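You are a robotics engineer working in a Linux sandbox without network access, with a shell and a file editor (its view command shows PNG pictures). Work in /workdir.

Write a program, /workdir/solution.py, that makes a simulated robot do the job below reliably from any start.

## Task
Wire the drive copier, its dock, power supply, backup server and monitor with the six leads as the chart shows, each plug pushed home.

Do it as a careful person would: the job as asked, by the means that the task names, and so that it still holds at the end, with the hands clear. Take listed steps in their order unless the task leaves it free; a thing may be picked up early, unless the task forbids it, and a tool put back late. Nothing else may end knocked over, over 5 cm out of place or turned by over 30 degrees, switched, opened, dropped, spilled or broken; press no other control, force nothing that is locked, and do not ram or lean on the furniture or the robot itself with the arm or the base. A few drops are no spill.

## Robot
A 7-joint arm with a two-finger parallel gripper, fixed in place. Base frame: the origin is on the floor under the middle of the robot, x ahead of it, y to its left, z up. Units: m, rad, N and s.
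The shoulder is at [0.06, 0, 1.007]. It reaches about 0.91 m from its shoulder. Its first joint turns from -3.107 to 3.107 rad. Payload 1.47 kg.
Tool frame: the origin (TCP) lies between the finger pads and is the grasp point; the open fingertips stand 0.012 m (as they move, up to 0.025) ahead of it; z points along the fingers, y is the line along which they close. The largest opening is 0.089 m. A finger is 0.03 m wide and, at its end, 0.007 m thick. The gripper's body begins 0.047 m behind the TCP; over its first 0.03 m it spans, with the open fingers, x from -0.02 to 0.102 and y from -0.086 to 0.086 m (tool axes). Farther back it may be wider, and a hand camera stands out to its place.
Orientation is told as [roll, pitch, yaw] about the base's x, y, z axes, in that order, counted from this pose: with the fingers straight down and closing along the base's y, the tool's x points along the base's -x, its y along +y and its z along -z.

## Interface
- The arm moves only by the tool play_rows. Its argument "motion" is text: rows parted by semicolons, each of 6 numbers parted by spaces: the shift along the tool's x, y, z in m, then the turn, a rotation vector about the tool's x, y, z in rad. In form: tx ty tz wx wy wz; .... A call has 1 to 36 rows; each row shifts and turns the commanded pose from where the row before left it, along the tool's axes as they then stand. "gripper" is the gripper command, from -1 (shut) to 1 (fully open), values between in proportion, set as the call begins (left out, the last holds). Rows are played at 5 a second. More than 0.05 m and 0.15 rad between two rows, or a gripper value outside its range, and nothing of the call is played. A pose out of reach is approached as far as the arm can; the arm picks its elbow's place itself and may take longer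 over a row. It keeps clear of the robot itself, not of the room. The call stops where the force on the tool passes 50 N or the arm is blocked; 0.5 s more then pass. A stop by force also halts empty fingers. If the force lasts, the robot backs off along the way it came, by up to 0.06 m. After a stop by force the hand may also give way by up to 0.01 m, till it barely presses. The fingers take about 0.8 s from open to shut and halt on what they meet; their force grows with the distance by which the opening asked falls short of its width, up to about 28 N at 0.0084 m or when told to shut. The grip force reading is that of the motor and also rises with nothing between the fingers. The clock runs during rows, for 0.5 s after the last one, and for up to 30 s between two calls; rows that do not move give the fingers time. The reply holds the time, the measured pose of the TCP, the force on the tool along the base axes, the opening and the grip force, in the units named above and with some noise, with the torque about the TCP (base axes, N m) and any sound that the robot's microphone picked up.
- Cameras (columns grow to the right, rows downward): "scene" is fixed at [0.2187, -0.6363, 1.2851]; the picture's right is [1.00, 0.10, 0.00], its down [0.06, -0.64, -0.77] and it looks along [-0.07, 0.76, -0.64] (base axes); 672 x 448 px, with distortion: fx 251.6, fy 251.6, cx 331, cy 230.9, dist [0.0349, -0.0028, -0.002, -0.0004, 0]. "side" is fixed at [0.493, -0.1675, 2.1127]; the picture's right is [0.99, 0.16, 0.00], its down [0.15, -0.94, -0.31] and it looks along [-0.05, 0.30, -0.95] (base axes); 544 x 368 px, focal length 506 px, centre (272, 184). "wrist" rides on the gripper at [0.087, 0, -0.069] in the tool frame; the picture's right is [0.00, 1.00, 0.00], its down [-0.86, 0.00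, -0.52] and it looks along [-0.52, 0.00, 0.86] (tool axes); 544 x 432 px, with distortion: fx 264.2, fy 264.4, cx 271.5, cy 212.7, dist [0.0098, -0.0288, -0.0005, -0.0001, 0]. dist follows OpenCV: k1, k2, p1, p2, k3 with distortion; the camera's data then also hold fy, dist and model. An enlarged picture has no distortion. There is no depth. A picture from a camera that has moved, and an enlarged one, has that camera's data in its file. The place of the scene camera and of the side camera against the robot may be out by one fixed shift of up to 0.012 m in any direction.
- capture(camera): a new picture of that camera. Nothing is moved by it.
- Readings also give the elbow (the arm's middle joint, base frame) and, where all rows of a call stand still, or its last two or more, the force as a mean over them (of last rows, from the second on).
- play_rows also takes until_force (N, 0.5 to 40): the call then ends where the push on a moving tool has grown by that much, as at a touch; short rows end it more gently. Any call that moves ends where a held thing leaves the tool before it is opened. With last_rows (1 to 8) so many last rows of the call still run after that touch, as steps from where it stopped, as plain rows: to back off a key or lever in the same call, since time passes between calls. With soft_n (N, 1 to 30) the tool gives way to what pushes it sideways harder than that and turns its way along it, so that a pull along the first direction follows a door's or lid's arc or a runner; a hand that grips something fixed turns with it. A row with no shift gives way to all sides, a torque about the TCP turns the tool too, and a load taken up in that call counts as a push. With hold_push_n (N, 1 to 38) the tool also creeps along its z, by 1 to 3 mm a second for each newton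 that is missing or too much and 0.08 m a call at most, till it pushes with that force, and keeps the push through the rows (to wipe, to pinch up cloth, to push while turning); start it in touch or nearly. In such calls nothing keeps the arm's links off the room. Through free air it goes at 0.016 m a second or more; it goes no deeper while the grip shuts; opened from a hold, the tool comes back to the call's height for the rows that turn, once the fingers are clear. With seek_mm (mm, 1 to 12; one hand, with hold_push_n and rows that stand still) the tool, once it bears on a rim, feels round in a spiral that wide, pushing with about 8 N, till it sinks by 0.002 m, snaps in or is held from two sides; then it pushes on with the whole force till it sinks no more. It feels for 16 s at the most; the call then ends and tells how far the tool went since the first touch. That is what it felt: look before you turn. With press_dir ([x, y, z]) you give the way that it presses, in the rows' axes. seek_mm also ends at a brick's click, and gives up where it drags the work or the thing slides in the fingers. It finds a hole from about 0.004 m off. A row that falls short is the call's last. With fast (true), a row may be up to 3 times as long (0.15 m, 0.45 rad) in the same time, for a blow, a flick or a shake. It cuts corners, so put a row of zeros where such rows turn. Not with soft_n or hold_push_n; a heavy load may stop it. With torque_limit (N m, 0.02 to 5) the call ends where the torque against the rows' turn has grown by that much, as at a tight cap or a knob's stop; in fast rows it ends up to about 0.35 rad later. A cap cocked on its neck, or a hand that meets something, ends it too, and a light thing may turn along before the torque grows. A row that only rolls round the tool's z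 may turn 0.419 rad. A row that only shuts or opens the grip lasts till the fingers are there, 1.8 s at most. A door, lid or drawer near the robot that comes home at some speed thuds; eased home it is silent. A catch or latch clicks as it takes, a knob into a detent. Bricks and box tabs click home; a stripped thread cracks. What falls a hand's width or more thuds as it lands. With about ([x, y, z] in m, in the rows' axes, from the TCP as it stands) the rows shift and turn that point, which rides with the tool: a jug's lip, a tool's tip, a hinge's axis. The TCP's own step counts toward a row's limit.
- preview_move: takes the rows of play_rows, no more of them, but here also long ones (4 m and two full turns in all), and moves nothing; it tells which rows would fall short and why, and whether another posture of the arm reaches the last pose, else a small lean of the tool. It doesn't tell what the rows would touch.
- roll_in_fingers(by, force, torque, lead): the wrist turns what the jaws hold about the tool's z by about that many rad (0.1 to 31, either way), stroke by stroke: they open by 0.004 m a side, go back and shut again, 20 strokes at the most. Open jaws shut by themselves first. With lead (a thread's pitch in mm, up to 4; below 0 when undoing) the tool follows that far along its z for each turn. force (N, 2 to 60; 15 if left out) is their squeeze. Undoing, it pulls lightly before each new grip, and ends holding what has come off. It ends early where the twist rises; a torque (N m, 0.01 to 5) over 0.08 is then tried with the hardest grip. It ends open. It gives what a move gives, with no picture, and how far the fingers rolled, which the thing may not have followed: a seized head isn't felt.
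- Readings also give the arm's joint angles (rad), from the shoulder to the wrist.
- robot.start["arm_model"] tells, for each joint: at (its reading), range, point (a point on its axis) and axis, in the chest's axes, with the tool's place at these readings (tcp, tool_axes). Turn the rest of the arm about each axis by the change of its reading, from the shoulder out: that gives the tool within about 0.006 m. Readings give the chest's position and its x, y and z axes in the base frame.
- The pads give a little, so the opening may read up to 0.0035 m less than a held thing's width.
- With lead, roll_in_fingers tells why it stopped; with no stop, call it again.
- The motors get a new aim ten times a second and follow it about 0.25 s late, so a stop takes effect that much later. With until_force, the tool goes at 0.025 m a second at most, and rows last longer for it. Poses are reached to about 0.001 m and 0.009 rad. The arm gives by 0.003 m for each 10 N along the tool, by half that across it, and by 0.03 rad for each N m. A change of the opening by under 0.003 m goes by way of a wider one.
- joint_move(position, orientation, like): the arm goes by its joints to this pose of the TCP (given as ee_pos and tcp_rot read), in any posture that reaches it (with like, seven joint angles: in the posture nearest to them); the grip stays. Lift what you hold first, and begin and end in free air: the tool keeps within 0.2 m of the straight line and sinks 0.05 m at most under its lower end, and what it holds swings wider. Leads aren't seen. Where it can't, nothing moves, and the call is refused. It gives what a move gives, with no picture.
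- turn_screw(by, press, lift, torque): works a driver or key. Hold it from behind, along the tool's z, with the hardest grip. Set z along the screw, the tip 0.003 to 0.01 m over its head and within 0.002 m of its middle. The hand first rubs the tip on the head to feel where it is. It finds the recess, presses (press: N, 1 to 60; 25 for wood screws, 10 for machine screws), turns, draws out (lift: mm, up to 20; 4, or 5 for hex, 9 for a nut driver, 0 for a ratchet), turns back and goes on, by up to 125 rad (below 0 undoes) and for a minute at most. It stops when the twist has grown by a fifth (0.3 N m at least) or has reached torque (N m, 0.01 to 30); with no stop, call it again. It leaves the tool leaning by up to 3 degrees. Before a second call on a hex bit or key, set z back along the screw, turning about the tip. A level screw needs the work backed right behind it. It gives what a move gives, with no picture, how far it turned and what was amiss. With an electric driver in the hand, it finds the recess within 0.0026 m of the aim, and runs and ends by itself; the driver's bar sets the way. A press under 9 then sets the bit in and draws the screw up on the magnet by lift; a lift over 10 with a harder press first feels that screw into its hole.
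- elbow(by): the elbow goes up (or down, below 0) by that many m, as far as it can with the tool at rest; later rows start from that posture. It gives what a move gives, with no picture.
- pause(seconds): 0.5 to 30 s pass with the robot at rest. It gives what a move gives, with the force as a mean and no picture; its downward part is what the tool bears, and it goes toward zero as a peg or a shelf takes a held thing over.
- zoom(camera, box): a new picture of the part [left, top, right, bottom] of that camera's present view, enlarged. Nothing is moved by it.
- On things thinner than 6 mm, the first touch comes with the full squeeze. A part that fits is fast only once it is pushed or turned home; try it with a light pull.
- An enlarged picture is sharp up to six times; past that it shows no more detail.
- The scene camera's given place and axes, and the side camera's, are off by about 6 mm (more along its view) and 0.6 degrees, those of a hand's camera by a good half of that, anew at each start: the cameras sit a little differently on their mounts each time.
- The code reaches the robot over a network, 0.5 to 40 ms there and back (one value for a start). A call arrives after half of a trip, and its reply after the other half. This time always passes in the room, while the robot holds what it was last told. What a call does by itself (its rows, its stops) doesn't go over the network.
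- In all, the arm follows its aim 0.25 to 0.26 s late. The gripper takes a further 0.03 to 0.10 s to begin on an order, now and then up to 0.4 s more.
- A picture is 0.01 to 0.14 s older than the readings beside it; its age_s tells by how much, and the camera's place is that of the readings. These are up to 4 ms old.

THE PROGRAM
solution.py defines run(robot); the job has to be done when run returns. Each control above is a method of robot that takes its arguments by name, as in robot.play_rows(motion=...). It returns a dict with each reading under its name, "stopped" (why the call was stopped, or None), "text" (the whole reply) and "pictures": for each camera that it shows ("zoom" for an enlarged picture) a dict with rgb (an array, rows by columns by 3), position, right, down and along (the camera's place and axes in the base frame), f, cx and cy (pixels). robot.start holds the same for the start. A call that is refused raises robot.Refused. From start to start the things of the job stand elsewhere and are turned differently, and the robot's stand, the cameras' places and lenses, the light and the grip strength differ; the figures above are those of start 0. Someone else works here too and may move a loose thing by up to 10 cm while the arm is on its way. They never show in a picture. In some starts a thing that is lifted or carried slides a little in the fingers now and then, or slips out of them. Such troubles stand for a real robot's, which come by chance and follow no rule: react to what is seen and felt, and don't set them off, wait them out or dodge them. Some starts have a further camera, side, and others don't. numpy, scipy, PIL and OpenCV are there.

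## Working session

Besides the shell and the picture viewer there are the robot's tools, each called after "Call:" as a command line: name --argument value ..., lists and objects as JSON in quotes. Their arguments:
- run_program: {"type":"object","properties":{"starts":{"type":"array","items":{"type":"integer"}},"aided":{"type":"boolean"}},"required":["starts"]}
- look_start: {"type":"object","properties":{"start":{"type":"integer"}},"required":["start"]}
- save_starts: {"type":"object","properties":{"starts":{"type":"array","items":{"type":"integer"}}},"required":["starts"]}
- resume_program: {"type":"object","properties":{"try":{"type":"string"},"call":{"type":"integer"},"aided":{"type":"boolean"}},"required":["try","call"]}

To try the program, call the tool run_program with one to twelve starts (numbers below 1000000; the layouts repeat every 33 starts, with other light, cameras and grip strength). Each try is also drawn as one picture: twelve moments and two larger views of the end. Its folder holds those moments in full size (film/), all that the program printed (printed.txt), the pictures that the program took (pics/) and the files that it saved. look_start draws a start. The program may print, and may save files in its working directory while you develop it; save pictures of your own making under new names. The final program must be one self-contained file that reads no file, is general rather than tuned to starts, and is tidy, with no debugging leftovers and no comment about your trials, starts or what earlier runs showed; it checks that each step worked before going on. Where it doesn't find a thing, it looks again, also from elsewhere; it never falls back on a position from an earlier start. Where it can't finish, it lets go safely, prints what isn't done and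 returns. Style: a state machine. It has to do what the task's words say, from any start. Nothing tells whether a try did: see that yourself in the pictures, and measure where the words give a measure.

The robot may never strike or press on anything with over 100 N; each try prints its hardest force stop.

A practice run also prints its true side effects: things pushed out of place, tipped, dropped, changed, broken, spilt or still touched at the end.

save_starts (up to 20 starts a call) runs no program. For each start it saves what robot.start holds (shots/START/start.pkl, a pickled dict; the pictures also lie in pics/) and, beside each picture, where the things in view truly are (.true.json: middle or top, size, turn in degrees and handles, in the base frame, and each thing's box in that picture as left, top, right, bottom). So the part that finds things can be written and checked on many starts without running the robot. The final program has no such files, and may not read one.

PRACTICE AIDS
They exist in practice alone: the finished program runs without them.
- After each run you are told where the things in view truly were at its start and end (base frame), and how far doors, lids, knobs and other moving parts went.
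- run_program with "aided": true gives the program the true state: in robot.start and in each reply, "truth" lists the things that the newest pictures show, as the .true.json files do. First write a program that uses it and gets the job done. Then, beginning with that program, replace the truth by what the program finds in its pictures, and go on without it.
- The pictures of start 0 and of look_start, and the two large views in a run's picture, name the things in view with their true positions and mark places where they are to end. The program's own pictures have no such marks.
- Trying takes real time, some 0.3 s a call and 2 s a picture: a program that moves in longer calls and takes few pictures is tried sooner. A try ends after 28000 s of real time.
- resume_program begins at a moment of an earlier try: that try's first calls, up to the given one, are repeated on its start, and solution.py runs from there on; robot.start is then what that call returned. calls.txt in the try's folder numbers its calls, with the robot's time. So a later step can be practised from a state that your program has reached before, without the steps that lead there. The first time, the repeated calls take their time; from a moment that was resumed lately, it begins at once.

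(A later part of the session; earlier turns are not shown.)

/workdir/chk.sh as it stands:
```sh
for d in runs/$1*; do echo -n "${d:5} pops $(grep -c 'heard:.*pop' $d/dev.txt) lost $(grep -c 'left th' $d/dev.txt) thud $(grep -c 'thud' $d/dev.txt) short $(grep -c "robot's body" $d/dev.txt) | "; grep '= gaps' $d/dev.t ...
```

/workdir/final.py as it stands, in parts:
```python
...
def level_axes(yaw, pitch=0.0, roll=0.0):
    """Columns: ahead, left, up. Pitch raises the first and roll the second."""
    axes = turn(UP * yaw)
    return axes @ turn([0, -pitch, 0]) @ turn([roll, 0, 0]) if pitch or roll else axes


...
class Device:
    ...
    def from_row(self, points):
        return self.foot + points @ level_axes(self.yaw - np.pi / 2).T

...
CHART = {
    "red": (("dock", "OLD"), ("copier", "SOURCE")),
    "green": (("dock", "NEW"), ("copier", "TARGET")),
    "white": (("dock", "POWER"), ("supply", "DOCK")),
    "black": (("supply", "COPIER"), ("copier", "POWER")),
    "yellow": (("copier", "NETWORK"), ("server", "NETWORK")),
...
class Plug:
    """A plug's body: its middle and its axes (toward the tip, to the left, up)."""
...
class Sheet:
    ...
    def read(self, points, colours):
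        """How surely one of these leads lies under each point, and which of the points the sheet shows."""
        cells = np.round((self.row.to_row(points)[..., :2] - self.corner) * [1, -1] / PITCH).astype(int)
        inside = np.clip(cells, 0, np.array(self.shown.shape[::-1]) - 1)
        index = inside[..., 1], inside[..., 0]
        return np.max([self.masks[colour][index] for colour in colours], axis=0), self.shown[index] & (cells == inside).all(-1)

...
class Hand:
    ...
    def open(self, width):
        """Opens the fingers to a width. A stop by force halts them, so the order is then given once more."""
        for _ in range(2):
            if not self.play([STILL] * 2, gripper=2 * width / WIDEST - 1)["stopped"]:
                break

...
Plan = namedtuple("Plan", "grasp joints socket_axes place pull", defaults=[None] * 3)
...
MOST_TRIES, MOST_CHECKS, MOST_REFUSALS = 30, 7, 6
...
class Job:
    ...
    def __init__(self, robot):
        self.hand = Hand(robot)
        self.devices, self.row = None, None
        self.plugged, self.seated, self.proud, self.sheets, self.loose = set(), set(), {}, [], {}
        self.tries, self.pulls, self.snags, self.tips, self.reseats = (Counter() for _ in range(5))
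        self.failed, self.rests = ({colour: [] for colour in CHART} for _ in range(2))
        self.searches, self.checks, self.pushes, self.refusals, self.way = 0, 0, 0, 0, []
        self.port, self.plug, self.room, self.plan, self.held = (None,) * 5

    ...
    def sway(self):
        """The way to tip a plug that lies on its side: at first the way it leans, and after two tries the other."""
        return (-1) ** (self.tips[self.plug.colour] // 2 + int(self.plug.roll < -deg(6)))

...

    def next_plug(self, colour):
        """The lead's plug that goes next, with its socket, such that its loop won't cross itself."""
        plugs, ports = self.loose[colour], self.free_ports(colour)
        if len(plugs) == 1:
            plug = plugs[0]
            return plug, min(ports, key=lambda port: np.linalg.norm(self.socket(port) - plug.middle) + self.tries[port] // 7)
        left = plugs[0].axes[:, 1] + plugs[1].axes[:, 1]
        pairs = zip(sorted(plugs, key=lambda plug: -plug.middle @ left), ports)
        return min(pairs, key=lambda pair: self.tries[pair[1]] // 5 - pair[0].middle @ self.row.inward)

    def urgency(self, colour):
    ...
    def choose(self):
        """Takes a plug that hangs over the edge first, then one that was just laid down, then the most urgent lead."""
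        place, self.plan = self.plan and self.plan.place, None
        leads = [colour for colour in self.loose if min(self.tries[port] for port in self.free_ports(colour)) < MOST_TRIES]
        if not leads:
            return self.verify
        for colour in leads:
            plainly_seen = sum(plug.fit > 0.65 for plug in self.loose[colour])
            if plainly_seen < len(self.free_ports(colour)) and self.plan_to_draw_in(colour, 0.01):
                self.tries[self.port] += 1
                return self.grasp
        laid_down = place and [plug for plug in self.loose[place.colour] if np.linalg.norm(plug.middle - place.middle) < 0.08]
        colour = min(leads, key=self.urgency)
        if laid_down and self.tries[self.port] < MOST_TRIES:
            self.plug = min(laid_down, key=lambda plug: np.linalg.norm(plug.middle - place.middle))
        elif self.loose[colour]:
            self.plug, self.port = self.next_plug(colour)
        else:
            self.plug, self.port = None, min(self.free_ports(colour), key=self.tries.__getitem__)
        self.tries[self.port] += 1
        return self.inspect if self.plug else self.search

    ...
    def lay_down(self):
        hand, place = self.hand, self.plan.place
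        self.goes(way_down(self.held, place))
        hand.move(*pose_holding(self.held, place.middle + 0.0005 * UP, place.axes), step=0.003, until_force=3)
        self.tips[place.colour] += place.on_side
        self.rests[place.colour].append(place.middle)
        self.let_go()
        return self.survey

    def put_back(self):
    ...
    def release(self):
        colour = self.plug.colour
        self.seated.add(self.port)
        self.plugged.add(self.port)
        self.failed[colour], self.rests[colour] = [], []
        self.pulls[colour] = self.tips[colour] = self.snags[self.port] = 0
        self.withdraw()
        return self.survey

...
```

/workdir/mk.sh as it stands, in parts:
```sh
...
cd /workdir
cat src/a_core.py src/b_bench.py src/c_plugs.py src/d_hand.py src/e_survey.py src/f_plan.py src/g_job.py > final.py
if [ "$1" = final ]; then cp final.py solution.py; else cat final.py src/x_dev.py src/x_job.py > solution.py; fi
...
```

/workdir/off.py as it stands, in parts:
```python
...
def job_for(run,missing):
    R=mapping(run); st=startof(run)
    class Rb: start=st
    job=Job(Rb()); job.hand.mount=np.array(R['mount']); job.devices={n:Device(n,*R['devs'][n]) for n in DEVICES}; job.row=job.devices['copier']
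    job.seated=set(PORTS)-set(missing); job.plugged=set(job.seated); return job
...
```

Call:
resume_program --try "041_start225" --call 930

```text
start 225: the program ran to its end; ended at 1765 s after 210 calls; force stops 0; side effects: none; picture: runs/048_start225/film.png
truly, at the start (base frame, m): red lead middle [0.336, 0.487, 0.742]; red plug middle [0.209, 0.588, 0.745], turned 43.0 degrees; red plug middle [0.247, 0.623, 0.745], turned 42.0 degrees; green lead middle [0.191, 0.545, 0.742]; green plug middle [0.057, 0.635, 0.745], turned 47.0 degrees; green plug middle [0.092, 0.673, 0.745], turned 47.0 degrees; white lead middle [0.54, 0.361, 0.743]; white plug middle [0.44, 0.383, 0.746], turned 65.0 degrees; white plug middle [0.462, 0.429, 0.746], turned 62.0 degrees; black lead middle [0.425, 0.23, 0.743]; black plug middle [0.347, 0.297, 0.746], turned 34.0 degrees; black plug middle [0.39, 0.326, 0.746], turned 34.0 degrees; yellow lead middle [0.676, 0.155, 0.744]; yellow plug middle [0.594, 0.241, 0.746], turned 33.0 degrees; yellow plug middle [0.637, 0.269, 0.746], turned 30.0 degrees; purple lead middle [0.626, 0.114, 0.744]
truly, at the end (base frame, m): red lead middle [0.301, 0.525, 0.755]; red plug middle [0.218, 0.72, 0.774], turned -45.0 degrees; red plug middle [0.486, 0.452, 0.773], turned -47.0 degrees; green lead middle [0.316, 0.49, 0.77]; green plug middle [0.253, 0.685, 0.775], turned -45.0 degrees; green plug middle [0.522, 0.416, 0.773], turned -45.0 degrees; white lead middle [0.256, 0.547, 0.758]; white plug middle [0.289, 0.65, 0.774], turned -45.0 degrees; white plug middle [0.351, 0.587, 0.774], turned -45.0 degrees; black lead middle [0.356, 0.447, 0.756]; black plug middle [0.389, 0.549, 0.773], turned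 -45.0 degrees; black plug middle [0.452, 0.487, 0.774], turned -45.0 degrees; yellow lead middle [0.58, 0.308, 0.759]; yellow plug middle [0.672, 0.269, 0.775], turned -45.0 degrees; yellow plug middle [0.559, 0.382, 0.774], turned 135.0 degrees; purple lead middle [0.603, 0.186, 0.756]
12  0yC. 2yT. V
```

```bash
cd /workdir; grep -v "^   #" runs/048_start225/dev.txt | grep -v "^STATE" | cut -c1-200
```

```text
  = loose y(40 -123)64/0.84 | y(284 -99)-76/0.81
  = chose yellow (283.9 -99.2 7.0) yaw -76 pitch 0 roll -0 fit 0.81 ('server', 'NETWORK')
  = by_body limit 4.3 tangle 1.00 False 0s
  = plug yellow (283.6 -99.4 7.2) yaw -76 pitch -1 roll 3 fit 0.79 
  = plan tilt 15 skew 0 roll 0 flip 1 along 0 open 15 cost 0.1 pull at (246 -107) by (-74 -31)
  = loose y(213 -149)-130/0.97 | y(11 -153)108/0.82
  = chose yellow (213.5 -148.7 7.0) yaw -130 pitch -0 roll 1 fit 0.97 ('copier', 'NETWORK')
  = plug yellow (213.6 -149.0 6.8) yaw -130 pitch 1 roll 2 fit 0.88 
  = plan tilt 45 skew 0 roll 0 flip 0 along -10 open 25 cost 0.0 direct
  = inhand vs held: d (1.6 0.0 -2.7) pitch -3.9 fit 0.85 w 15.3
  = nose (-0.4 0.9 -2.6) -> release
  = loose y(12 -148)119/0.84
  = chose yellow (11.7 -147.8 7.0) yaw 119 pitch -0 roll 1 fit 0.84 ('server', 'NETWORK')
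  = plug yellow (13.1 -147.8 9.9) yaw 119 pitch -1 roll 27 fit 0.88 side 
  = plan tilt 15 skew 0 roll 0 flip 1 along 0 open 25 cost 2.1 via yellow (25.0 -190.0 17.5) yaw 150 pitch 0 roll 50 fit 0.88 side
  = loose y(26 -185)143/0.86
  = chose yellow (26.4 -184.6 7.0) yaw 143 pitch 0 roll -0 fit 0.86 ('server', 'NETWORK')
  = plug yellow (28.4 -184.6 11.3) yaw 139 pitch -12 roll -9 fit 0.93 
  = plan tilt 45 skew 0 roll 0 flip 0 along -10 open 25 cost 0.0 direct
  = inhand vs held: d (1.5 0.0 -1.2) pitch -4.8 fit 0.79 w 15.2
  = nose (-0.0 0.7 -0.8) -> release
  = gaps dock OLD -0.2 y1 f0.88 | NEW 0.1 y0 f0.79 | POWER 0.0 y-0 f0.90
  = gaps supply DOCK -0.2 y-0 f0.95 | COPIER 0.4 y-0 f0.90
  = gaps copier POWER -0.1 y-0 f0.93 | SOURCE 0.5 y-2 f0.96 | TARGET 0.4 y-0 f0.90 | NETWORK -0.0 y0 f0.99 | SCREEN 0.2 y-0 f0.94
  = gaps server NETWORK -0.1 y0 f0.96
  = gaps monitor SCREEN -0.1 y-0 f0.75
STORY 12  0yC 1yp+ 2yT 3yp+ V
```

```bash
cd /workdir && python3 - <<'E'
p='src/g_job.py'
s=open(p).read()
def rep(a,b):
    global s
    assert s.count(a)==1,a
    s=s.replace(a,b)
rep("""        self.tries, self.pulls, self.snags, self.tips, self.reseats = (Counter() for _ in range(5))
        self.failed, self.rests = ({colour: [] for colour in CHART} for _ in range(2))
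""","""        self.tries, self.pulls, self.snags, self.reseats = (Counter() for _ in range(4))
        self.failed, self.rests, self.tips = ({colour: [] for colour in CHART} for _ in range(3))
""")
rep("(self.tips[self.plug.colour] // 2 +","(len(self.tips[self.plug.colour]) // 2 +")
rep('''    def next_plug(self, colour):
''','''    def must_wait(self, plug):
        """Whether a plug has been tipped three times running. Its lead's other end, if that is loose, then goes first."""
        tips = self.tips[plug.colour]
        just_tipped = any(np.linalg.norm(plug.middle - place) < 0.05 for place in tips[-1:])
        return just_tipped and len(tips) % 3 == 0 and len(self.loose[plug.colour]) == 2

    def next_plug(self, colour):
''')
rep("""        return min(pairs, key=lambda pair: self.tries[pair[1]] // 5 - pair[0].middle @ self.row.inward)
""","""        return min(pairs, key=lambda pair: self.tries[pair[1]] // 5 + 2 * self.must_wait(pair[0])
                   - pair[0].middle @ self.row.inward)
""")
rep("""        if laid_down and self.tries[self.port] < MOST_TRIES:
""","""        if laid_down and self.tries[self.port] < MOST_TRIES and not any(map(self.must_wait, laid_down)):
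""")
rep("""        self.tips[place.colour] += place.on_side
        self.rests[place.colour].append(place.middle)
""","""        self.rests[place.colour].append(place.middle)
        if place.on_side:
            self.tips[place.colour].append(place.middle)
""")
rep("""        self.failed[colour], self.rests[colour] = [], []
        self.pulls[colour] = self.tips[colour] = self.snags[self.port] = 0
""","""        self.failed[colour], self.rests[colour], self.tips[colour] = [], [], []
        self.pulls[colour] = self.snags[self.port] = 0
""")
open(p,'w').write(s)
E
grep -n "tips" src/g_job.py src/x_job.py | cut -c1-150; ./mk.sh; awk 'length>130' final.py | wc -l
export OMP_NUM_THREADS=1; python3 - <<'E'
from off import *
job=job_for('041_start225',[('copier','NETWORK'),('server','NETWORK')])
a=Plug('yellow',job.row.from_row(np.array([0.04,-0.10,0.007])),level_axes(0.)); b=Plug('yellow',job.row.from_row(np.array([0.28,-0.15,0.007])),level_axes(0.))
job.loose={'yellow':[a,b]}; job.port=('copier','NETWORK'); job.sheets=[]
job.urgency=lambda c:0
for n in range(8):
    job.tips['yellow']=[a.middle]*n; job.plan=Plan(None,None,place=a); job.tries.clear()
    st=job.choose(); print(n,st.__name__,'a' if job.plug is a else 'b',job.port,job.sway())
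E
```

```text
src/g_job.py:27:        self.failed, self.rests, self.tips = ({colour: [] for colour in CHART} for _ in range(3))
src/g_job.py:62:        return (-1) ** (len(self.tips[self.plug.colour]) // 2 + int(self.plug.roll < -deg(6)))
src/g_job.py:103:        tips = self.tips[plug.colour]
src/g_job.py:104:        just_tipped = any(np.linalg.norm(plug.middle - place) < 0.05 for place in tips[-1:])
src/g_job.py:105:        return just_tipped and len(tips) % 3 == 0 and len(self.loose[plug.colour]) == 2
src/g_job.py:344:            self.tips[place.colour].append(place.middle)
src/g_job.py:390:        self.failed[colour], self.rests[colour], self.tips[colour] = [], [], []
1905 solution.py
0
0 inspect a ('copier', 'NETWORK') 1
1 inspect a ('copier', 'NETWORK') 1
2 inspect a ('copier', 'NETWORK') -1
3 inspect b ('server', 'NETWORK') -1
4 inspect a ('server', 'NETWORK') 1
5 inspect a ('server', 'NETWORK') 1
6 inspect b ('server', 'NETWORK') -1
7 inspect a ('server', 'NETWORK') -1
```

Call:
run_program --starts '[246,250,253,254,255,257,258,259,266,267,269,274]'

```text
start 246: the program ran to its end; ended at 1449 s after 954 calls; force stops 0; side effects: none; picture: runs/049_start246/film.png
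truly, at the start (base frame, m): red lead middle [0.475, -0.168, 0.742]; red plug middle [0.438, -0.01, 0.745], turned 4.0 degrees; red plug middle [0.49, -0.007, 0.745], turned 4.0 degrees; green lead middle [0.351, -0.11, 0.742]; green plug middle [0.304, 0.045, 0.745], turned 8.0 degrees; green plug middle [0.355, 0.052, 0.745], turned 8.0 degrees; white lead middle [0.407, -0.434, 0.743]; white plug middle [0.371, -0.338, 0.746], turned 6.0 degrees; white plug middle [0.422, -0.333, 0.746], turned 6.0 degrees; black lead middle [0.28, -0.399, 0.743]; black plug middle [0.275, -0.297, 0.746], turned -11.0 degrees; black plug middle [0.326, -0.307, 0.746], turned -11.0 degrees; yellow lead middle [0.47, -0.66, 0.743]; yellow plug middle [0.411, -0.566, 0.746], turned 33.0 degrees; yellow plug middle [0.455, -0.538, 0.746], turned 33.0 degrees; purple lead middle [0.34, -0.696, 0.743]
truly, at the end (base frame, m): red lead middle [0.413, -0.088, 0.76]; red plug middle [0.513, 0.105, 0.774], turned -90.0 degrees; red plug middle [0.513, -0.274, 0.774], turned -92.0 degrees; green lead middle [0.425, -0.133, 0.764]; green plug middle [0.513, -0.325, 0.773], turned -91.0 degrees; green plug middle [0.513, 0.055, 0.774], turned -90.0 degrees; white lead middle [0.441, -0.045, 0.766]; white plug middle [0.514, 0.005, 0.774], turned -90.0 degrees; white plug middle [0.514, -0.083, 0.774], turned -90.0 degrees; black lead middle [0.417, -0.183, 0.759]; black plug middle [0.514, -0.137, 0.774], turned -90.0 degrees; black plug middle [0.514, -0.225, 0.774], turned -90.0 degrees; yellow lead middle [0.407, -0.45, 0.755]; yellow plug middle [0.516, -0.375, 0.774], turned -90.0 degrees; yellow plug middle [0.516, -0.535, 0.774], turned -90.0 degrees; purple lead middle [0.447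, -0.501, 0.767]
12 F 0rC... 4wC. 6pL. 8p~L... 12yL.. 15gBx 16gC.. VRkR V

start 250: the program ran to its end; ended at 951 s after 601 calls; force stops 0; side effects: none; picture: runs/049_start250/film.png
truly, at the start (base frame, m): red lead middle [0.38, 0.472, 0.742]; red plug middle [0.229, 0.531, 0.745], turned 59.0 degrees; red plug middle [0.255, 0.575, 0.745], turned 60.0 degrees; green lead middle [0.169, 0.394, 0.74]; green plug middle [0.09, 0.535, 0.745], turned 20.0 degrees; green plug middle [0.139, 0.553, 0.745], turned 20.0 degrees; white lead middle [0.55, 0.188, 0.763]; white plug middle [0.507, 0.244, 0.746], turned 16.0 degrees; white plug middle [0.557, 0.258, 0.746], turned 16.0 degrees; black lead middle [0.484, 0.25, 0.743]; black plug middle [0.432, 0.312, 0.746], turned 52.0 degrees; black plug middle [0.464, 0.353, 0.746], turned 52.0 degrees; yellow lead middle [0.696, 0.071, 0.743]; yellow plug middle [0.624, 0.167, 0.746], turned 24.0 degrees; yellow plug middle [0.672, 0.188, 0.746], turned 24.0 degrees; purple lead middle [0.653, -0.027, 0.743]
truly, at the end (base frame, m): red lead middle [0.4, 0.48, 0.772]; red plug middle [0.289, 0.65, 0.774], turned -45.0 degrees; red plug middle [0.558, 0.38, 0.774], turned -43.0 degrees; green lead middle [0.371, 0.392, 0.753]; green plug middle [0.324, 0.614, 0.773], turned -45.0 degrees; green plug middle [0.593, 0.345, 0.773], turned -45.0 degrees; white lead middle [0.346, 0.496, 0.775]; white plug middle [0.36, 0.578, 0.774], turned 154.0 degrees; white plug middle [0.422, 0.517, 0.774], turned -45.0 degrees; black lead middle [0.435, 0.455, 0.758]; black plug middle [0.46, 0.478, 0.774], turned -43.0 degrees; black plug middle [0.522, 0.416, 0.774], turned -46.0 degrees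; yellow lead middle [0.612, 0.175, 0.757]; yellow plug middle [0.63, 0.311, 0.774], turned -45.0 degrees; yellow plug middle [0.743, 0.198, 0.774], turned -45.0 degrees; purple lead middle [0.668, 0.109, 0.755]
12 F... 3bC......... V

start 253: the program ran to its end; ended at 1516 s after 988 calls; force stops 0; side effects: none; picture: runs/049_start253/film.png
truly, at the start (base frame, m): red lead middle [0.233, 0.54, 0.743]; red plug middle [0.141, 0.643, 0.745], turned 63.0 degrees; red plug middle [0.164, 0.689, 0.745], turned 63.0 degrees; green lead middle [0.281, 0.389, 0.742]; green plug middle [0.159, 0.495, 0.745], turned 40.0 degrees; green plug middle [0.199, 0.528, 0.745], turned 40.0 degrees; white lead middle [0.498, 0.231, 0.743]; white plug middle [0.416, 0.259, 0.746], turned 77.0 degrees; white plug middle [0.427, 0.31, 0.746], turned 78.0 degrees; black lead middle [0.405, 0.164, 0.743]; black plug middle [0.31, 0.204, 0.746], turned 53.0 degrees; black plug middle [0.342, 0.245, 0.746], turned 53.0 degrees; yellow lead middle [0.666, 0.147, 0.743]; yellow plug middle [0.564, 0.204, 0.746], turned 52.0 degrees; yellow plug middle [0.596, 0.245, 0.746], turned 52.0 degrees; purple lead middle [0.599, -0.051, 0.743]
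truly, at the end (base frame, m): red lead middle [0.299, 0.448, 0.758]; red plug middle [0.218, 0.649, 0.774], turned -45.0 degrees; red plug middle [0.487, 0.381, 0.774], turned -45.0 degrees; green lead middle [0.336, 0.417, 0.761]; green plug middle [0.253, 0.614, 0.773], turned -44.0 degrees; green plug middle [0.522, 0.345, 0.774], turned -46.0 degrees; white lead middle [0.316, 0.465, 0.768]; white plug middle [0.29, 0.578, 0.774], turned -41.0 degrees; white plug middle [0.352, 0.515, 0.774], turned -40.0 degrees; black lead middle [0.355, 0.383, 0.756]; black plug middle [0.389, 0.478, 0.773], turned -45.0 degrees; black plug middle [0.451, 0.416, 0.774], turned -45.0 degrees; yellow lead middle [0.539, 0.176, 0.756]; yellow plug middle [0.559, 0.311, 0.773], turned -44.0 degrees; yellow plug middle [0.672, 0.198, 0.774], turned -45.0 degrees; purple lead middle [0.597, 0.109, 0.755]
12 F.. 2rL. 4rpkppp~L... 8yC.... 13gC 14gC 15gBx 16gL.. V

start 254: the program ran to its end; ended at 3128 s after 2269 calls; force stops 0; side effects: none; picture: runs/049_start254/film.png
truly, at the start (base frame, m): red lead middle [0.372, 0.426, 0.742]; red plug middle [0.257, 0.498, 0.745], turned 82.0 degrees; red plug middle [0.264, 0.55, 0.745], turned 82.0 degrees; green lead middle [0.248, 0.392, 0.742]; green plug middle [0.157, 0.513, 0.745], turned 44.0 degrees; green plug middle [0.194, 0.549, 0.745], turned 44.0 degrees; white lead middle [0.564, 0.254, 0.743]; white plug middle [0.471, 0.285, 0.746], turned 64.0 degrees; white plug middle [0.493, 0.332, 0.746], turned 64.0 degrees; black lead middle [0.446, 0.055, 0.743]; black plug middle [0.395, 0.144, 0.746], turned 15.0 degrees; black plug middle [0.445, 0.158, 0.746], turned 15.0 degrees; yellow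 lead middle [0.717, 0.016, 0.744]; yellow plug middle [0.645, 0.109, 0.746], turned 26.0 degrees; yellow plug middle [0.692, 0.131, 0.746], turned 26.0 degrees; purple lead middle [0.762, -0.071, 0.743]
truly, at the end (base frame, m): red lead middle [0.357, 0.361, 0.765]; red plug middle [0.289, 0.578, 0.774], turned -44.0 degrees; red plug middle [0.558, 0.31, 0.774], turned -45.0 degrees; green lead middle [0.364, 0.33, 0.753]; green plug middle [0.324, 0.543, 0.773], turned -44.0 degrees; green plug middle [0.593, 0.275, 0.774], turned -45.0 degrees; white lead middle [0.346, 0.465, 0.769]; white plug middle [0.359, 0.508, 0.773], turned -150.0 degrees; white plug middle [0.422, 0.445, 0.775], turned 135.0 degrees; black lead middle [0.423, 0.379, 0.758]; black plug middle [0.521, 0.346, 0.774], turned -48.0 degrees; black plug middle [0.46, 0.408, 0.774], turned -45.0 degrees; yellow lead middle [0.612, 0.104, 0.755]; yellow plug middle [0.63, 0.24, 0.774], turned -44.0 degrees; yellow plug middle [0.743, 0.127, 0.774], turned -45.0 degrees; purple lead middle [0.671, 0.036, 0.755]
12 F 0wL.. 3rL.. 6wC 7pC 8wC 9wC 10wC 11wx 12wC. 14wS 14wS 14wS 14wS 14wSx 15wSx 16pL. 18pL..... 24wC 25wC 26wS? 27wSC 28wx 29wC 30wSx 31wS? 32wSx 33wS?ZC 34wx 35wC 36wC 37wC 38wC V V 41bx 42bC... VR V

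start 255: the program ran to its end; ended at 1318 s after 883 calls; force stops 0; side effects: none; picture: runs/049_start255/film.png
truly, at the start (base frame, m): red lead middle [0.304, 0.439, 0.743]; red plug middle [0.17, 0.526, 0.745], turned 50.0 degrees; red plug middle [0.204, 0.566, 0.745], turned 50.0 degrees; green lead middle [0.216, 0.366, 0.742]; green plug middle [0.058, 0.403, 0.745], turned 68.0 degrees; green plug middle [0.078, 0.451, 0.745], turned 68.0 degrees; white lead middle [0.518, 0.095, 0.743]; white plug middle [0.442, 0.163, 0.746], turned 33.0 degrees; white plug middle [0.485, 0.192, 0.746], turned 33.0 degrees; black lead middle [0.478, 0.0, 0.743]; black plug middle [0.389, 0.051, 0.746], turned 46.0 degrees; black plug middle [0.426, 0.088, 0.746], turned 46.0 degrees; yellow lead middle [0.691, -0.05, 0.743]; yellow plug middle [0.609, 0.036, 0.746], turned 31.0 degrees; yellow plug middle [0.653, 0.063, 0.746], turned 31.0 degrees; purple lead middle [0.665, -0.129, 0.743]
truly, at the end (base frame, m): red lead middle [0.29, 0.377, 0.763]; red plug middle [0.218, 0.578, 0.774], turned -44.0 degrees; red plug middle [0.487, 0.31, 0.774], turned -45.0 degrees; green lead middle [0.348, 0.352, 0.762]; green plug middle [0.253, 0.543, 0.773], turned -45.0 degrees; green plug middle [0.522, 0.275, 0.774], turned -45.0 degrees; white lead middle [0.303, 0.393, 0.765]; white plug middle [0.289, 0.508, 0.774], turned -43.0 degrees; white plug middle [0.352, 0.446, 0.774], turned -44.0 degrees; black lead middle [0.375, 0.317, 0.76]; black plug middle [0.389, 0.408, 0.774], turned -45.0 degrees; black plug middle [0.452, 0.346, 0.774], turned -45.0 degrees; yellow lead middle [0.541, 0.104, 0.757]; yellow plug middle [0.559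, 0.241, 0.773], turned -45.0 degrees; yellow plug middle [0.672, 0.128, 0.774], turned -45.0 degrees; purple lead middle [0.596, 0.04, 0.756]
12 F 0rx.. 3rC 4rC... 8bC VR VR VR VR V........ V

start 257: the program ran to its end; ended at 1332 s after 857 calls; force stops 0; side effects: none; picture: runs/049_start257/film.png
truly, at the start (base frame, m): red lead middle [0.316, 0.388, 0.742]; red plug middle [0.204, 0.504, 0.745], turned 35.0 degrees; red plug middle [0.246, 0.534, 0.745], turned 35.0 degrees; green lead middle [0.195, 0.456, 0.742]; green plug middle [0.145, 0.589, 0.745], turned 34.0 degrees; green plug middle [0.188, 0.618, 0.745], turned 34.0 degrees; white lead middle [0.545, 0.177, 0.743]; white plug middle [0.446, 0.206, 0.746], turned 59.0 degrees; white plug middle [0.473, 0.25, 0.746], turned 59.0 degrees; black lead middle [0.425, 0.129, 0.743]; black plug middle [0.341, 0.188, 0.746], turned 40.0 degrees; black plug middle [0.38, 0.222, 0.746], turned 40.0 degrees; yellow lead middle [0.719, 0.086, 0.743]; yellow plug middle [0.61, 0.116, 0.746], turned 73.0 degrees; yellow plug middle [0.63, 0.169, 0.746], turned 70.0 degrees; purple lead middle [0.647, -0.007, 0.743]
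truly, at the end (base frame, m): red lead middle [0.281, 0.426, 0.757]; red plug middle [0.218, 0.65, 0.774], turned -45.0 degrees; red plug middle [0.487, 0.381, 0.774], turned -45.0 degrees; green lead middle [0.297, 0.397, 0.754]; green plug middle [0.253, 0.614, 0.774], turned -45.0 degrees; green plug middle [0.522, 0.345, 0.774], turned -45.0 degrees; white lead middle [0.261, 0.473, 0.757]; white plug middle [0.289, 0.579, 0.774], turned -44.0 degrees; white plug middle [0.351, 0.517, 0.774], turned -45.0 degrees; black lead middle [0.351, 0.38, 0.758]; black plug middle [0.39, 0.478, 0.774], turned -44.0 degrees; black plug middle [0.452, 0.416, 0.774], turned -45.0 degrees; yellow lead middle [0.577, 0.173, 0.763]; yellow plug middle [0.672, 0.198, 0.774], turned -45.0 degrees; yellow plug middle [0.559, 0.311, 0.774], turned -45.0 degrees; purple lead middle [0.589, 0.131, 0.759]
12 F... 3bkp+... 7wkp+ 8yL 9yBx 10gC.. 13yC 14yC 15yL.. V

start 258: the program ran to its end; ended at 1857 s after 1205 calls; force stops 0; side effects: none; picture: runs/049_start258/film.png
truly, at the start (base frame, m): red lead middle [0.336, 0.487, 0.742]; red plug middle [0.209, 0.588, 0.745], turned 43.0 degrees; red plug middle [0.247, 0.623, 0.745], turned 42.0 degrees; green lead middle [0.191, 0.545, 0.742]; green plug middle [0.057, 0.635, 0.745], turned 47.0 degrees; green plug middle [0.092, 0.673, 0.745], turned 47.0 degrees; white lead middle [0.54, 0.361, 0.743]; white plug middle [0.44, 0.383, 0.746], turned 65.0 degrees; white plug middle [0.462, 0.429, 0.746], turned 62.0 degrees; black lead middle [0.425, 0.23, 0.743]; black plug middle [0.347, 0.297, 0.746], turned 34.0 degrees; black plug middle [0.39, 0.326, 0.746], turned 34.0 degrees; yellow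 lead middle [0.676, 0.155, 0.744]; yellow plug middle [0.594, 0.241, 0.746], turned 33.0 degrees; yellow plug middle [0.637, 0.269, 0.746], turned 30.0 degrees; purple lead middle [0.626, 0.114, 0.744]
truly, at the end (base frame, m): red lead middle [0.311, 0.517, 0.758]; red plug middle [0.218, 0.72, 0.773], turned -43.0 degrees; red plug middle [0.487, 0.452, 0.774], turned -46.0 degrees; green lead middle [0.312, 0.478, 0.761]; green plug middle [0.253, 0.685, 0.773], turned -45.0 degrees; green plug middle [0.522, 0.416, 0.774], turned -45.0 degrees; white lead middle [0.26, 0.544, 0.758]; white plug middle [0.289, 0.649, 0.774], turned -44.0 degrees; white plug middle [0.351, 0.587, 0.774], turned -45.0 degrees; black lead middle [0.361, 0.443, 0.759]; black plug middle [0.389, 0.549, 0.774], turned -45.0 degrees; black plug middle [0.452, 0.487, 0.774], turned -44.0 degrees; yellow lead middle [0.586, 0.251, 0.768]; yellow plug middle [0.559, 0.382, 0.774], turned 136.0 degrees; yellow plug middle [0.672, 0.269, 0.774], turned -45.0 degrees; purple lead middle [0.602, 0.229, 0.767]
12 F... 3rC. 5wC.... 10yx.. 13yC 14yC 15yC. 17yBx 18yT 19yT 20yT 21yBx 22yT 23yT. VR V

start 259: the program ran to its end; ended at 1553 s after 1020 calls; force stops 0; side effects: none; picture: runs/049_start259/film.png
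truly, at the start (base frame, m): red lead middle [0.372, 0.429, 0.744]; red plug middle [0.254, 0.54, 0.746], turned 37.0 degrees; red plug middle [0.3, 0.574, 0.746], turned 36.0 degrees; green lead middle [0.32, 0.517, 0.742]; green plug middle [0.163, 0.554, 0.745], turned 68.0 degrees; green plug middle [0.182, 0.602, 0.745], turned 67.0 degrees; white lead middle [0.632, 0.245, 0.743]; white plug middle [0.53, 0.257, 0.746], turned 69.0 degrees; white plug middle [0.548, 0.305, 0.746], turned 69.0 degrees; black lead middle [0.565, 0.091, 0.743]; black plug middle [0.493, 0.104, 0.746], turned 69.0 degrees; black plug middle [0.511, 0.152, 0.746], turned 69.0 degrees; yellow lead middle [0.828, 0.024, 0.744]; yellow plug middle [0.715, 0.058, 0.746], turned 61.0 degrees; yellow plug middle [0.739, 0.104, 0.746], turned 60.0 degrees; purple lead middle [0.736, 0.049, 0.743]
truly, at the end (base frame, m): red lead middle [0.407, 0.43, 0.762]; red plug middle [0.593, 0.345, 0.774], turned -45.0 degrees; red plug middle [0.325, 0.613, 0.774], turned -43.0 degrees; green lead middle [0.424, 0.397, 0.758]; green plug middle [0.359, 0.579, 0.774], turned 135.0 degrees; green plug middle [0.628, 0.31, 0.773], turned -45.0 degrees; white lead middle [0.366, 0.454, 0.759]; white plug middle [0.395, 0.543, 0.773], turned 137.0 degrees; white plug middle [0.457, 0.481, 0.774], turned 135.0 degrees; black lead middle [0.49, 0.358, 0.761]; black plug middle [0.495, 0.443, 0.774], turned -45.0 degrees; black plug middle [0.558, 0.381, 0.774], turned -45.0 degrees; yellow lead middle [0.649, 0.139, 0.756]; yellow plug middle [0.665, 0.276, 0.774], turned -45.0 degrees; yellow plug middle [0.778, 0.163, 0.774], turned -45.0 degrees; purple lead middle [0.718, 0.081, 0.762]
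12 F 0wL 1wL.. 4rC 5rL 6rC. 8rpx 9rkp+...... 16yL 17y~L. 19yC. V

start 266: the program ran to its end; ended at 19133 s after 11946 calls; force stops 1, the hardest at 489 N; side effects: none; picture: runs/049_start266/film.png
truly, at the start (base frame, m): red lead middle [0.413, 0.266, 0.742]; red plug middle [0.278, 0.321, 0.745], turned 81.0 degrees; red plug middle [0.286, 0.373, 0.745], turned 81.0 degrees; green lead middle [0.243, 0.212, 0.742]; green plug middle [0.14, 0.337, 0.745], turned 30.0 degrees; green plug middle [0.185, 0.363, 0.745], turned 30.0 degrees; white lead middle [0.691, 0.067, 0.763]; white plug middle [0.623, 0.055, 0.746], turned 80.0 degrees; white plug middle [0.633, 0.106, 0.746], turned 80.0 degrees; black lead middle [0.488, 0.027, 0.743]; black plug middle [0.407, 0.09, 0.746], turned 38.0 degrees; black plug middle [0.448, 0.122, 0.746], turned 38.0 degrees; yellow lead middle [0.788, -0.097, 0.743]; yellow plug middle [0.686, -0.035, 0.746], turned 46.0 degrees; yellow plug middle [0.722, 0.002, 0.746], turned 46.0 degrees; purple lead middle [0.727, -0.234, 0.743]
truly, at the end (base frame, m): red lead middle [0.437, 0.279, 0.756]; red plug middle [0.324, 0.473, 0.774], turned -45.0 degrees; red plug middle [0.593, 0.204, 0.774], turned -45.0 degrees; green lead middle [0.243, 0.212, 0.742]; green plug middle [0.14, 0.337, 0.745], turned 30.0 degrees; green plug middle [0.185, 0.363, 0.745], turned 30.0 degrees; white lead middle [0.327, 0.357, 0.756]; white plug middle [0.32, 0.27, 0.746], turned 21.0 degrees; white plug middle [0.318, 0.391, 0.75], turned 107.0 degrees; black lead middle [0.488, 0.027, 0.743]; black plug middle [0.407, 0.09, 0.746], turned 38.0 degrees; black plug middle [0.448, 0.122, 0.746],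 turned 38.0 degrees; yellow lead middle [0.788, -0.097, 0.743]; yellow plug middle [0.686, -0.035, 0.746], turned 46.0 degrees; yellow plug middle [0.722, 0.002, 0.746], turned 46.0 degrees; purple lead middle [0.727, -0.234, 0.743]
Not done: the green lead is not in the dock's NEW socket.
Not done: the green lead is not in the copier's TARGET socket.
Not done: the white lead is not in the dock's POWER socket.
Not done: the white lead is not in the supply's DOCK socket.
Not done: the black lead is not in the supply's COPIER socket.
Not done: the black lead is not in the copier's POWER socket.
Not done: the yellow lead is not in the copier's NETWORK socket.
Not done: the yellow lead is not in the server's NETWORK socket.
Not done: the purple lead is not in the copier's SCREEN socket.
Not done: the purple lead is not in the monitor's SCREEN socket.
2 F.. 2wL. 4wC 5wx V 7px 8bx 9px 10wx 11yx 12bx 13px 14wx 15yx 16bx 17px 18wx 19yx 20bx 21px 22wx 23yx 24bx 25px 26wx 27yx 28bx 29px 30gx 31wx 32yx 33bx 34px 35gx 36wx 37yx 38bx 39px 40gx 41wx 42yx 43bx 44px 45gx 46wx 47yx 48bx 49wx 50px 51gx 52yx 53bx 54wx 55px 56gx 57yx 58bx 59wx 60px 61gx 62yx 63bx 64px 65gx 66wx 67yx 68bx 69wx 70px 71gx 72yx 73bx 74px 75wx 76gx 77yx 78wx 79bx 80px 81gx 82yx 83bx 84wx 85px 86gx 87yx 88bx 89px 90gx 91wx 92yx 93bx 94px 95wx 96gx 97yx 98bx 99px 100gx 101wx 102yx 103bx 104wx 105px 106gx 107yx 108bx 109wx 110px 111gx 112yx 113bx 114px 115gx 116wx 117yx 118bx 119px 120gx 121wx 122yx 123bx 124px 125wx 126gx 127yx 128bx 129px 130wx 131gx 132yx 133bx 134px 135gx 136wx 137yx 138bx 139px 140gx 141wx 142yx 143bx 144px 145gx 146wx 147yx 148bx 149wx 150px 151gx 152yx 153bx 154px 155wx 156gx 157yx 158bx 159px 160gx 161wx 162yx 163bx 164px 165gx 166wx 167yx 168bx 169wx 170px 171gx 172yx 173bx 174wx 175px 176gx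 177yx 178bx 179px 180gx 181wx 182yx 183bx 184px 185gx 186wx 187yx 188bx 189px 190gx 191wx 192yx 193bx 194px 195gx 196wx 197yx 198bx 199px 200gx 201wx 202yx 203bx 204px 205gx 206wx 207yx 208bx 209px 210gx 211wx 212yx 213bx 214px 215gx 216wx 217yx 218bx 219px 220gx 221wx 222yx 223bx 224px 225gx 226wx 227yx 228bx 229px 230gx 231wx 232yx 233bx 234px 235gx 236wx 237yx 238bx 239px 240gx 241wx 242yx 243bx 244px 245gx 246wx 247yx 248bx 249px 250gx 251wx 252yx 253bx 254px 255gx 256wx 257yx 258bx 259px 260gx 261wx 262yx 263bx 264px 265gx 266wx 267yx 268bx 269px 270gx 271wx 272yx 273bx 274px 275gx 276wx 277yx 278bx 279px 280gx 281wx 282yx 283bx 284px 285gx 286yx 287bx 288px 289gx 290yx 291bx 292px 293gx 294yx 295bx 296gx 297yx 298gx 299gx 300gx 301gx 302gx V

start 267: the program ran to its end; ended at 1288 s after 830 calls; force stops 0; side effects: none; picture: runs/049_start267/film.png
truly, at the start (base frame, m): red lead middle [0.409, 0.285, 0.742]; red plug middle [0.325, 0.419, 0.745], turned 29.0 degrees; red plug middle [0.369, 0.444, 0.745], turned 22.0 degrees; green lead middle [0.436, 0.206, 0.745]; green plug middle [0.289, 0.284, 0.745], turned 56.0 degrees; green plug middle [0.315, 0.299, 0.745], turned 48.0 degrees; white lead middle [0.679, 0.092, 0.743]; white plug middle [0.577, 0.103, 0.746], turned 69.0 degrees; white plug middle [0.596, 0.152, 0.746], turned 69.0 degrees; black lead middle [0.564, 0.222, 0.743]; black plug middle [0.469, 0.26, 0.746], turned 53.0 degrees; black plug middle [0.498, 0.301, 0.746], turned 55.0 degrees; yellow lead middle [0.803, -0.073, 0.743]; yellow plug middle [0.734, 0.025, 0.746], turned 22.0 degrees; yellow plug middle [0.783, 0.044, 0.746], turned 22.0 degrees; purple lead middle [0.738, -0.108, 0.743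]
truly, at the end (base frame, m): red lead middle [0.421, 0.301, 0.756]; red plug middle [0.36, 0.508, 0.773], turned -44.0 degrees; red plug middle [0.628, 0.239, 0.774], turned -45.0 degrees; green lead middle [0.441, 0.251, 0.755]; green plug middle [0.395, 0.473, 0.774], turned -45.0 degrees; green plug middle [0.664, 0.204, 0.774], turned -45.0 degrees; white lead middle [0.405, 0.352, 0.758]; white plug middle [0.43, 0.438, 0.774], turned -45.0 degrees; white plug middle [0.493, 0.375, 0.773], turned -45.0 degrees; black lead middle [0.503, 0.231, 0.757]; black plug middle [0.531, 0.337, 0.774], turned -45.0 degrees; black plug middle [0.593, 0.275, 0.774], turned -45.0 degrees; yellow lead middle [0.685, 0.033, 0.758]; yellow plug middle [0.701, 0.17, 0.774], turned -45.0 degrees; yellow plug middle [0.814, 0.057, 0.774], turned -45.0 degrees; purple lead middle [0.736, -0.031, 0.755]
12 F 0pkppkpkp~L...... 7yC 8yC.. 11gC... 15bC. V

start 269: the program ran to its end; ended at 1032 s after 678 calls; force stops 0; side effects: none; picture: runs/049_start269/film.png
truly, at the start (base frame, m): red lead middle [0.438, 0.399, 0.742]; red plug middle [0.296, 0.477, 0.745], turned 52.0 degrees; red plug middle [0.328, 0.518, 0.745], turned 52.0 degrees; green lead middle [0.279, 0.411, 0.742]; green plug middle [0.188, 0.542, 0.745], turned 29.0 degrees; green plug middle [0.233, 0.567, 0.745], turned 29.0 degrees; white lead middle [0.626, 0.185, 0.743]; white plug middle [0.558, 0.243, 0.746], turned 36.0 degrees; white plug middle [0.601, 0.273, 0.746], turned 36.0 degrees; black lead middle [0.523, 0.154, 0.743]; black plug middle [0.428, 0.194, 0.746], turned 53.0 degrees; black plug middle [0.46, 0.236, 0.746], turned 53.0 degrees; yellow lead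 middle [0.805, -0.021, 0.744]; yellow plug middle [0.738, 0.078, 0.747], turned 21.0 degrees; yellow plug middle [0.787, 0.097, 0.746], turned 20.0 degrees; purple lead middle [0.725, 0.019, 0.743]
truly, at the end (base frame, m): red lead middle [0.442, 0.421, 0.754]; red plug middle [0.324, 0.614, 0.773], turned -45.0 degrees; red plug middle [0.593, 0.345, 0.773], turned -45.0 degrees; green lead middle [0.406, 0.356, 0.752]; green plug middle [0.359, 0.579, 0.774], turned -45.0 degrees; green plug middle [0.628, 0.31, 0.773], turned -45.0 degrees; white lead middle [0.376, 0.48, 0.775]; white plug middle [0.395, 0.544, 0.774], turned 134.0 degrees; white plug middle [0.457, 0.481, 0.774], turned -45.0 degrees; black lead middle [0.462, 0.34, 0.758]; black plug middle [0.495, 0.443, 0.774], turned -45.0 degrees; black plug middle [0.558, 0.38, 0.774], turned -43.0 degrees; yellow lead middle [0.646, 0.14, 0.757]; yellow plug middle [0.665, 0.276, 0.774], turned -46.0 degrees; yellow plug middle [0.778, 0.163, 0.774], turned -45.0 degrees; purple lead middle [0.708, 0.079, 0.755]
12 F.......... 10yx 11yC 12yC.. V

start 274: the program ran to its end; ended at 1964 s after 1298 calls; force stops 1, the hardest at 86 N; side effects: none; picture: runs/049_start274/film.png
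truly, at the start (base frame, m): red lead middle [0.441, -0.051, 0.742]; red plug middle [0.415, 0.092, 0.745], turned 24.0 degrees; red plug middle [0.463, 0.113, 0.745], turned 24.0 degrees; green lead middle [0.266, -0.1, 0.742]; green plug middle [0.291, 0.06, 0.745], turned -18.0 degrees; green plug middle [0.34, 0.044, 0.745], turned -18.0 degrees; white lead middle [0.39, -0.428, 0.743]; white plug middle [0.425, -0.332, 0.746], turned -34.0 degrees; white plug middle [0.468, -0.361, 0.746], turned -34.0 degrees; black lead middle [0.281, -0.435, 0.743]; black plug middle [0.288, -0.333, 0.746], turned -18.0 degrees; black plug middle [0.337, -0.349, 0.746], turned -18.0 degrees; yellow lead middle [0.479, -0.582, 0.743]; yellow plug middle [0.41, -0.489, 0.747], turned 29.0 degrees; yellow plug middle [0.455, -0.463, 0.746], turned 29.0 degrees; purple lead middle [0.348, -0.636, 0.743]
truly, at the end (base frame, m): red lead middle [0.399, -0.081, 0.771]; red plug middle [0.512, 0.106, 0.774], turned -93.0 degrees; red plug middle [0.512, -0.273, 0.774], turned -96.0 degrees; green lead middle [0.391, -0.14, 0.758]; green plug middle [0.513, 0.055, 0.774], turned -90.0 degrees; green plug middle [0.514, -0.325, 0.774], turned -90.0 degrees; white lead middle [0.438, -0.013, 0.763]; white plug middle [0.514, 0.005, 0.773], turned -90.0 degrees; white plug middle [0.513, -0.082, 0.773], turned -92.0 degrees; black lead middle [0.417, -0.184, 0.757]; black plug middle [0.514, -0.137, 0.774], turned -90.0 degrees; black plug middle [0.514, -0.225, 0.774], turned -90.0 degrees; yellow lead middle [0.419, -0.489, 0.759]; yellow plug middle [0.516, -0.375, 0.774], turned -90.0 degrees; yellow plug middle [0.516, -0.535, 0.774], turned -89.0 degrees; purple lead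 middle [0.405, -0.529, 0.755]
12 F 0rL 1rL 2rL... 6wC 7wC... 11pL.. 14yL 15yL 16yL... 20gpx 21gC 22gC 23gkpkpkpkp~L. VR V
```

```bash
cd /workdir; bash chk.sh 049; grep -c "passed its limit" runs/049*/dev.txt | grep -v ":0"; grep -l Traceback runs/049*/dev.txt; grep -h REFUSED runs/049*/dev.txt | grep -v joint_move | head -3
```

```text
049_start246 pops 0 lost 0 thud 0 short 0 | 0.3 0.1 -0.1 -0.1 0.0 0.2 0.5 0.7 0.4 0.4 -0.4 -0.2 
049_start250 pops 0 lost 0 thud 0 short 0 | -0.9 -0.2 -0.3 -0.4 0.0 -0.0 0.2 -0.0 -0.2 -0.3 -0.4 -0.7 
049_start253 pops 0 lost 0 thud 0 short 0 | -0.6 0.2 0.2 0.7 0.4 0.1 -0.0 -0.0 0.3 0.1 0.6 -0.7 
049_start254 pops 2 lost 0 thud 1 short 0 | 0.3 0.7 0.4 0.4 0.3 0.3 -0.0 -0.0 0.2 0.1 0.0 0.4 
049_start255 pops 1 lost 0 thud 0 short 0 | -0.2 -0.1 -0.3 -0.2 -0.0 -0.4 -0.2 -0.4 -0.1 -0.2 0.2 0.2 
049_start257 pops 0 lost 0 thud 0 short 0 | -0.6 -0.7 -0.4 -0.0 0.4 -0.2 -0.0 -0.4 -0.3 0.8 0.1 -0.9 
049_start258 pops 0 lost 2 thud 0 short 0 | 0.9 0.4 0.1 0.1 0.4 0.6 0.6 0.4 0.4 0.9 0.1 -0.8 
049_start259 pops 0 lost 1 thud 0 short 0 | -0.1 -1.4 -0.0 -0.4 -0.3 0.4 0.4 0.4 0.3 0.3 -0.2 0.4 
049_start266 pops 1 lost 0 thud 1 short 0 | -0.5 -0.5 
049_start267 pops 0 lost 0 thud 0 short 0 | -0.3 -1.4 -0.8 -0.4 -0.2 -0.8 -0.8 -0.9 -0.8 -0.9 -0.8 -0.1 
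049_start269 pops 0 lost 1 thud 0 short 0 | -0.4 -0.8 -0.7 -0.5 -0.2 -0.2 0.2 -0.0 -0.1 -0.2 -0.5 -0.6 
049_start274 pops 0 lost 1 thud 1 short 0 | 0.9 -1.0 -0.2 -0.4 -0.2 -0.4 0.6 -0.5 -0.4 -0.4 -0.5 0.5 
runs/049_start266/dev.txt:1
runs/049_start274/dev.txt:1
```

```bash
cd /workdir && for s in 266 274; do echo "== $s"; n=$(grep -n "passed its limit" runs/049_start$s/dev.txt | head -1 | cut -d: -f1); sed -n "$((n-5)),$((n+5))p" runs/049_start$s/dev.txt | sed -e 's/ q \[[^]]*\]//' | cut -c1-260; done; echo "== 266 later grasps"; grep "grasp failed" runs/049_start266/dev.txt | sed -n '1,4p;$p'; grep -c "grasp failed" runs/049_start266/dev.txt; n=$(grep -n "^STATE grasp" runs/049_start266/dev.txt | sed -n 9p | cut -d: -f1); sed -n "$n,$((n+9))p" runs/049_start266/dev.txt | sed -e 's/ q \[[^]]*\]//' | cut -c1-230; grep -h "heard:.*\(pop\|thud\)" runs/049_start266/dev.txt | cut -c1-90; cmp solution.py runs/049_start266/solution.py && echo same; ls -l --time-style=full-iso final.py solution.py; head -c $(stat -c%s final.py) solution.py | cmp - final.py && echo "final.py is the prefix"
```

```text
== 266
   #290 play_rows move<grasp t 443.0 p [0.386, 0.2603, 0.77] F [-0.5, -0.2, -1.1] w 0.0249  
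   #291 play_rows squeeze<grasp t 443.9 p [0.386, 0.2603, 0.77] F [-0.6, 0.9, -0.1] w 0.0209  
   #292 play_rows squeeze<grasp t 444.8 p [0.386, 0.2603, 0.77] F [0.1, -0.3, 0.5] w 0.0179  
   #293 play_rows squeeze<grasp t 445.7 p [0.386, 0.2603, 0.77] F [-0.5, 0.1, 0.1] w 0.0146  
   #294 play_rows squeeze<grasp t 446.8 p [0.386, 0.2603, 0.7702] F [0.2, 0.1, 0.9] w 0.0132  
   #295 play_rows squeeze<grasp t 448.3 p [0.4297, 0.3467, 0.8947] F [33.9, -8.5, -3.7] w 0.0002 STOP ['heard: pop, thud, thud', 'stopped in row 1: the force on the tool passed its limit at 489 N (the readings are from after the stop); the commanded pose is no
  = grasp failed w 0.2 dz 125.2
STATE give_up #295 pic 51 real 675
   #296 play_rows open<let_go<give_up t 454.0 p [0.3111, 0.4417, 0.8758] F [-0.6, 0.7, -0.3] w 0.0002  
   #297 play_rows move<let_go<give_up t 455.9 p [0.2882, 0.445, 0.9011] F [0.1, 0.5, 0.5] w 0.0002  
   #298 play_rows move<let_go<give_up t 457.4 p [0.288, 0.4446, 0.9609] F [-0.2, 0.2, -0.5] w 0.0002  
== 274
   #969 play_rows move<goes<align t 1440.6 p [0.4644, 0.0546, 0.8015] F [0.2, 0.8, 0.1] w 0.0178  
   #971 zoom look<measure_in_hand<_m<align pic 151
  = inhand vs held: d (0.8 0.0 -4.3) pitch 1.0 fit 0.62 w 17.8
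   #972 play_rows move<goes<align t 1443.1 p [0.4841, 0.0564, 0.8039] F [-0.3, 0.1, -0.1] w 0.0178  
STATE push #972 pic 152 real 2218
   #973 play_rows press<push t 1459.1 p [0.5034, 0.0406, 0.8006] F [-0.7, 1.1, 0.8] w 0.0 STOP ['the tool went since the first touch: [0.0175, -0.0149, -0.0022]', 'stopped in row 3: the force on the tool passed its limit at 86 N (the readings are from after th
   #974 play_rows move<push t 1461.0 p [0.4823, 0.0477, 0.8005] F [-0.2, 0.0, -0.3] w 0.0003  
   #975 play_rows move<push t 1462.2 p [0.4842, 0.0404, 0.8006] F [-0.2, 0.3, 0.3] w 0.0003  
  = nose (16.9 -15.2 -8.1) -> give_up
STATE give_up #975 pic 152 real 2275
   #976 play_rows open<let_go<give_up t 1463.5 p [0.4842, 0.0404, 0.8006] F [-0.9, -0.9, 0.8] w 0.0364  
== 266 later grasps
  = grasp failed w 0.2 dz 125.2
  = grasp failed w 0.2 dz 0.5
  = grasp failed w 0.2 dz 0.3
  = grasp failed w 0.2 dz 1.1
  = grasp failed w 0.2 dz -2.8
297
STATE grasp #405 pic 73 real 909
   #406 play_rows open<grasp t 629.0 p [0.553, -0.2268, 0.8688] F [-1.3, -0.6, -0.5] w 0.0002  
   #407 play_rows move<rise<swing_to<swing t 630.9 p [0.5536, -0.2263, 0.9782] F [0.3, 0.3, 0.6] w 0.0002  
   #408 joint_move joint_move<swing_to<swing<grasp t 635.4 p [0.6551, -0.1153, 0.9794] F [0.8, 0.7, -0.4] w 0.0002  
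   #409 play_rows move<swing_to<swing<grasp t 636.3 p [0.6554, -0.1165, 0.92] F [0.4, 0.4, -0.7] w 0.0002  
   #410 play_rows move<grasp t 638.8 p [0.6557, -0.1157, 0.7937] F [0.8, -0.6, 0.8] w 0.0002  
   #411 play_rows move<grasp t 641.3 p [0.6558, -0.1148, 0.7707] F [-0.2, 0.6, 0.6] w 0.0002  
   #412 play_rows squeeze<grasp t 647.6 p [0.6557, -0.1148, 0.7706] F [-0.4, 0.7, 0.2] w 0.0002  
  = grasp failed w 0.2 dz 1.1
STATE give_up #412 pic 73 real 931
   #295 play_rows squeeze<grasp t 448.3 p [0.4297, 0.3467, 0.8947] F [33.9, -8.5, -3.7] w 
same
-rw-r--r-- 1 agent agent  96121 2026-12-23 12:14:06.147906996 +0000 final.py
-rw-r--r-- 1 agent agent 103469 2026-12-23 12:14:06.150572611 +0000 solution.py
final.py is the prefix
```

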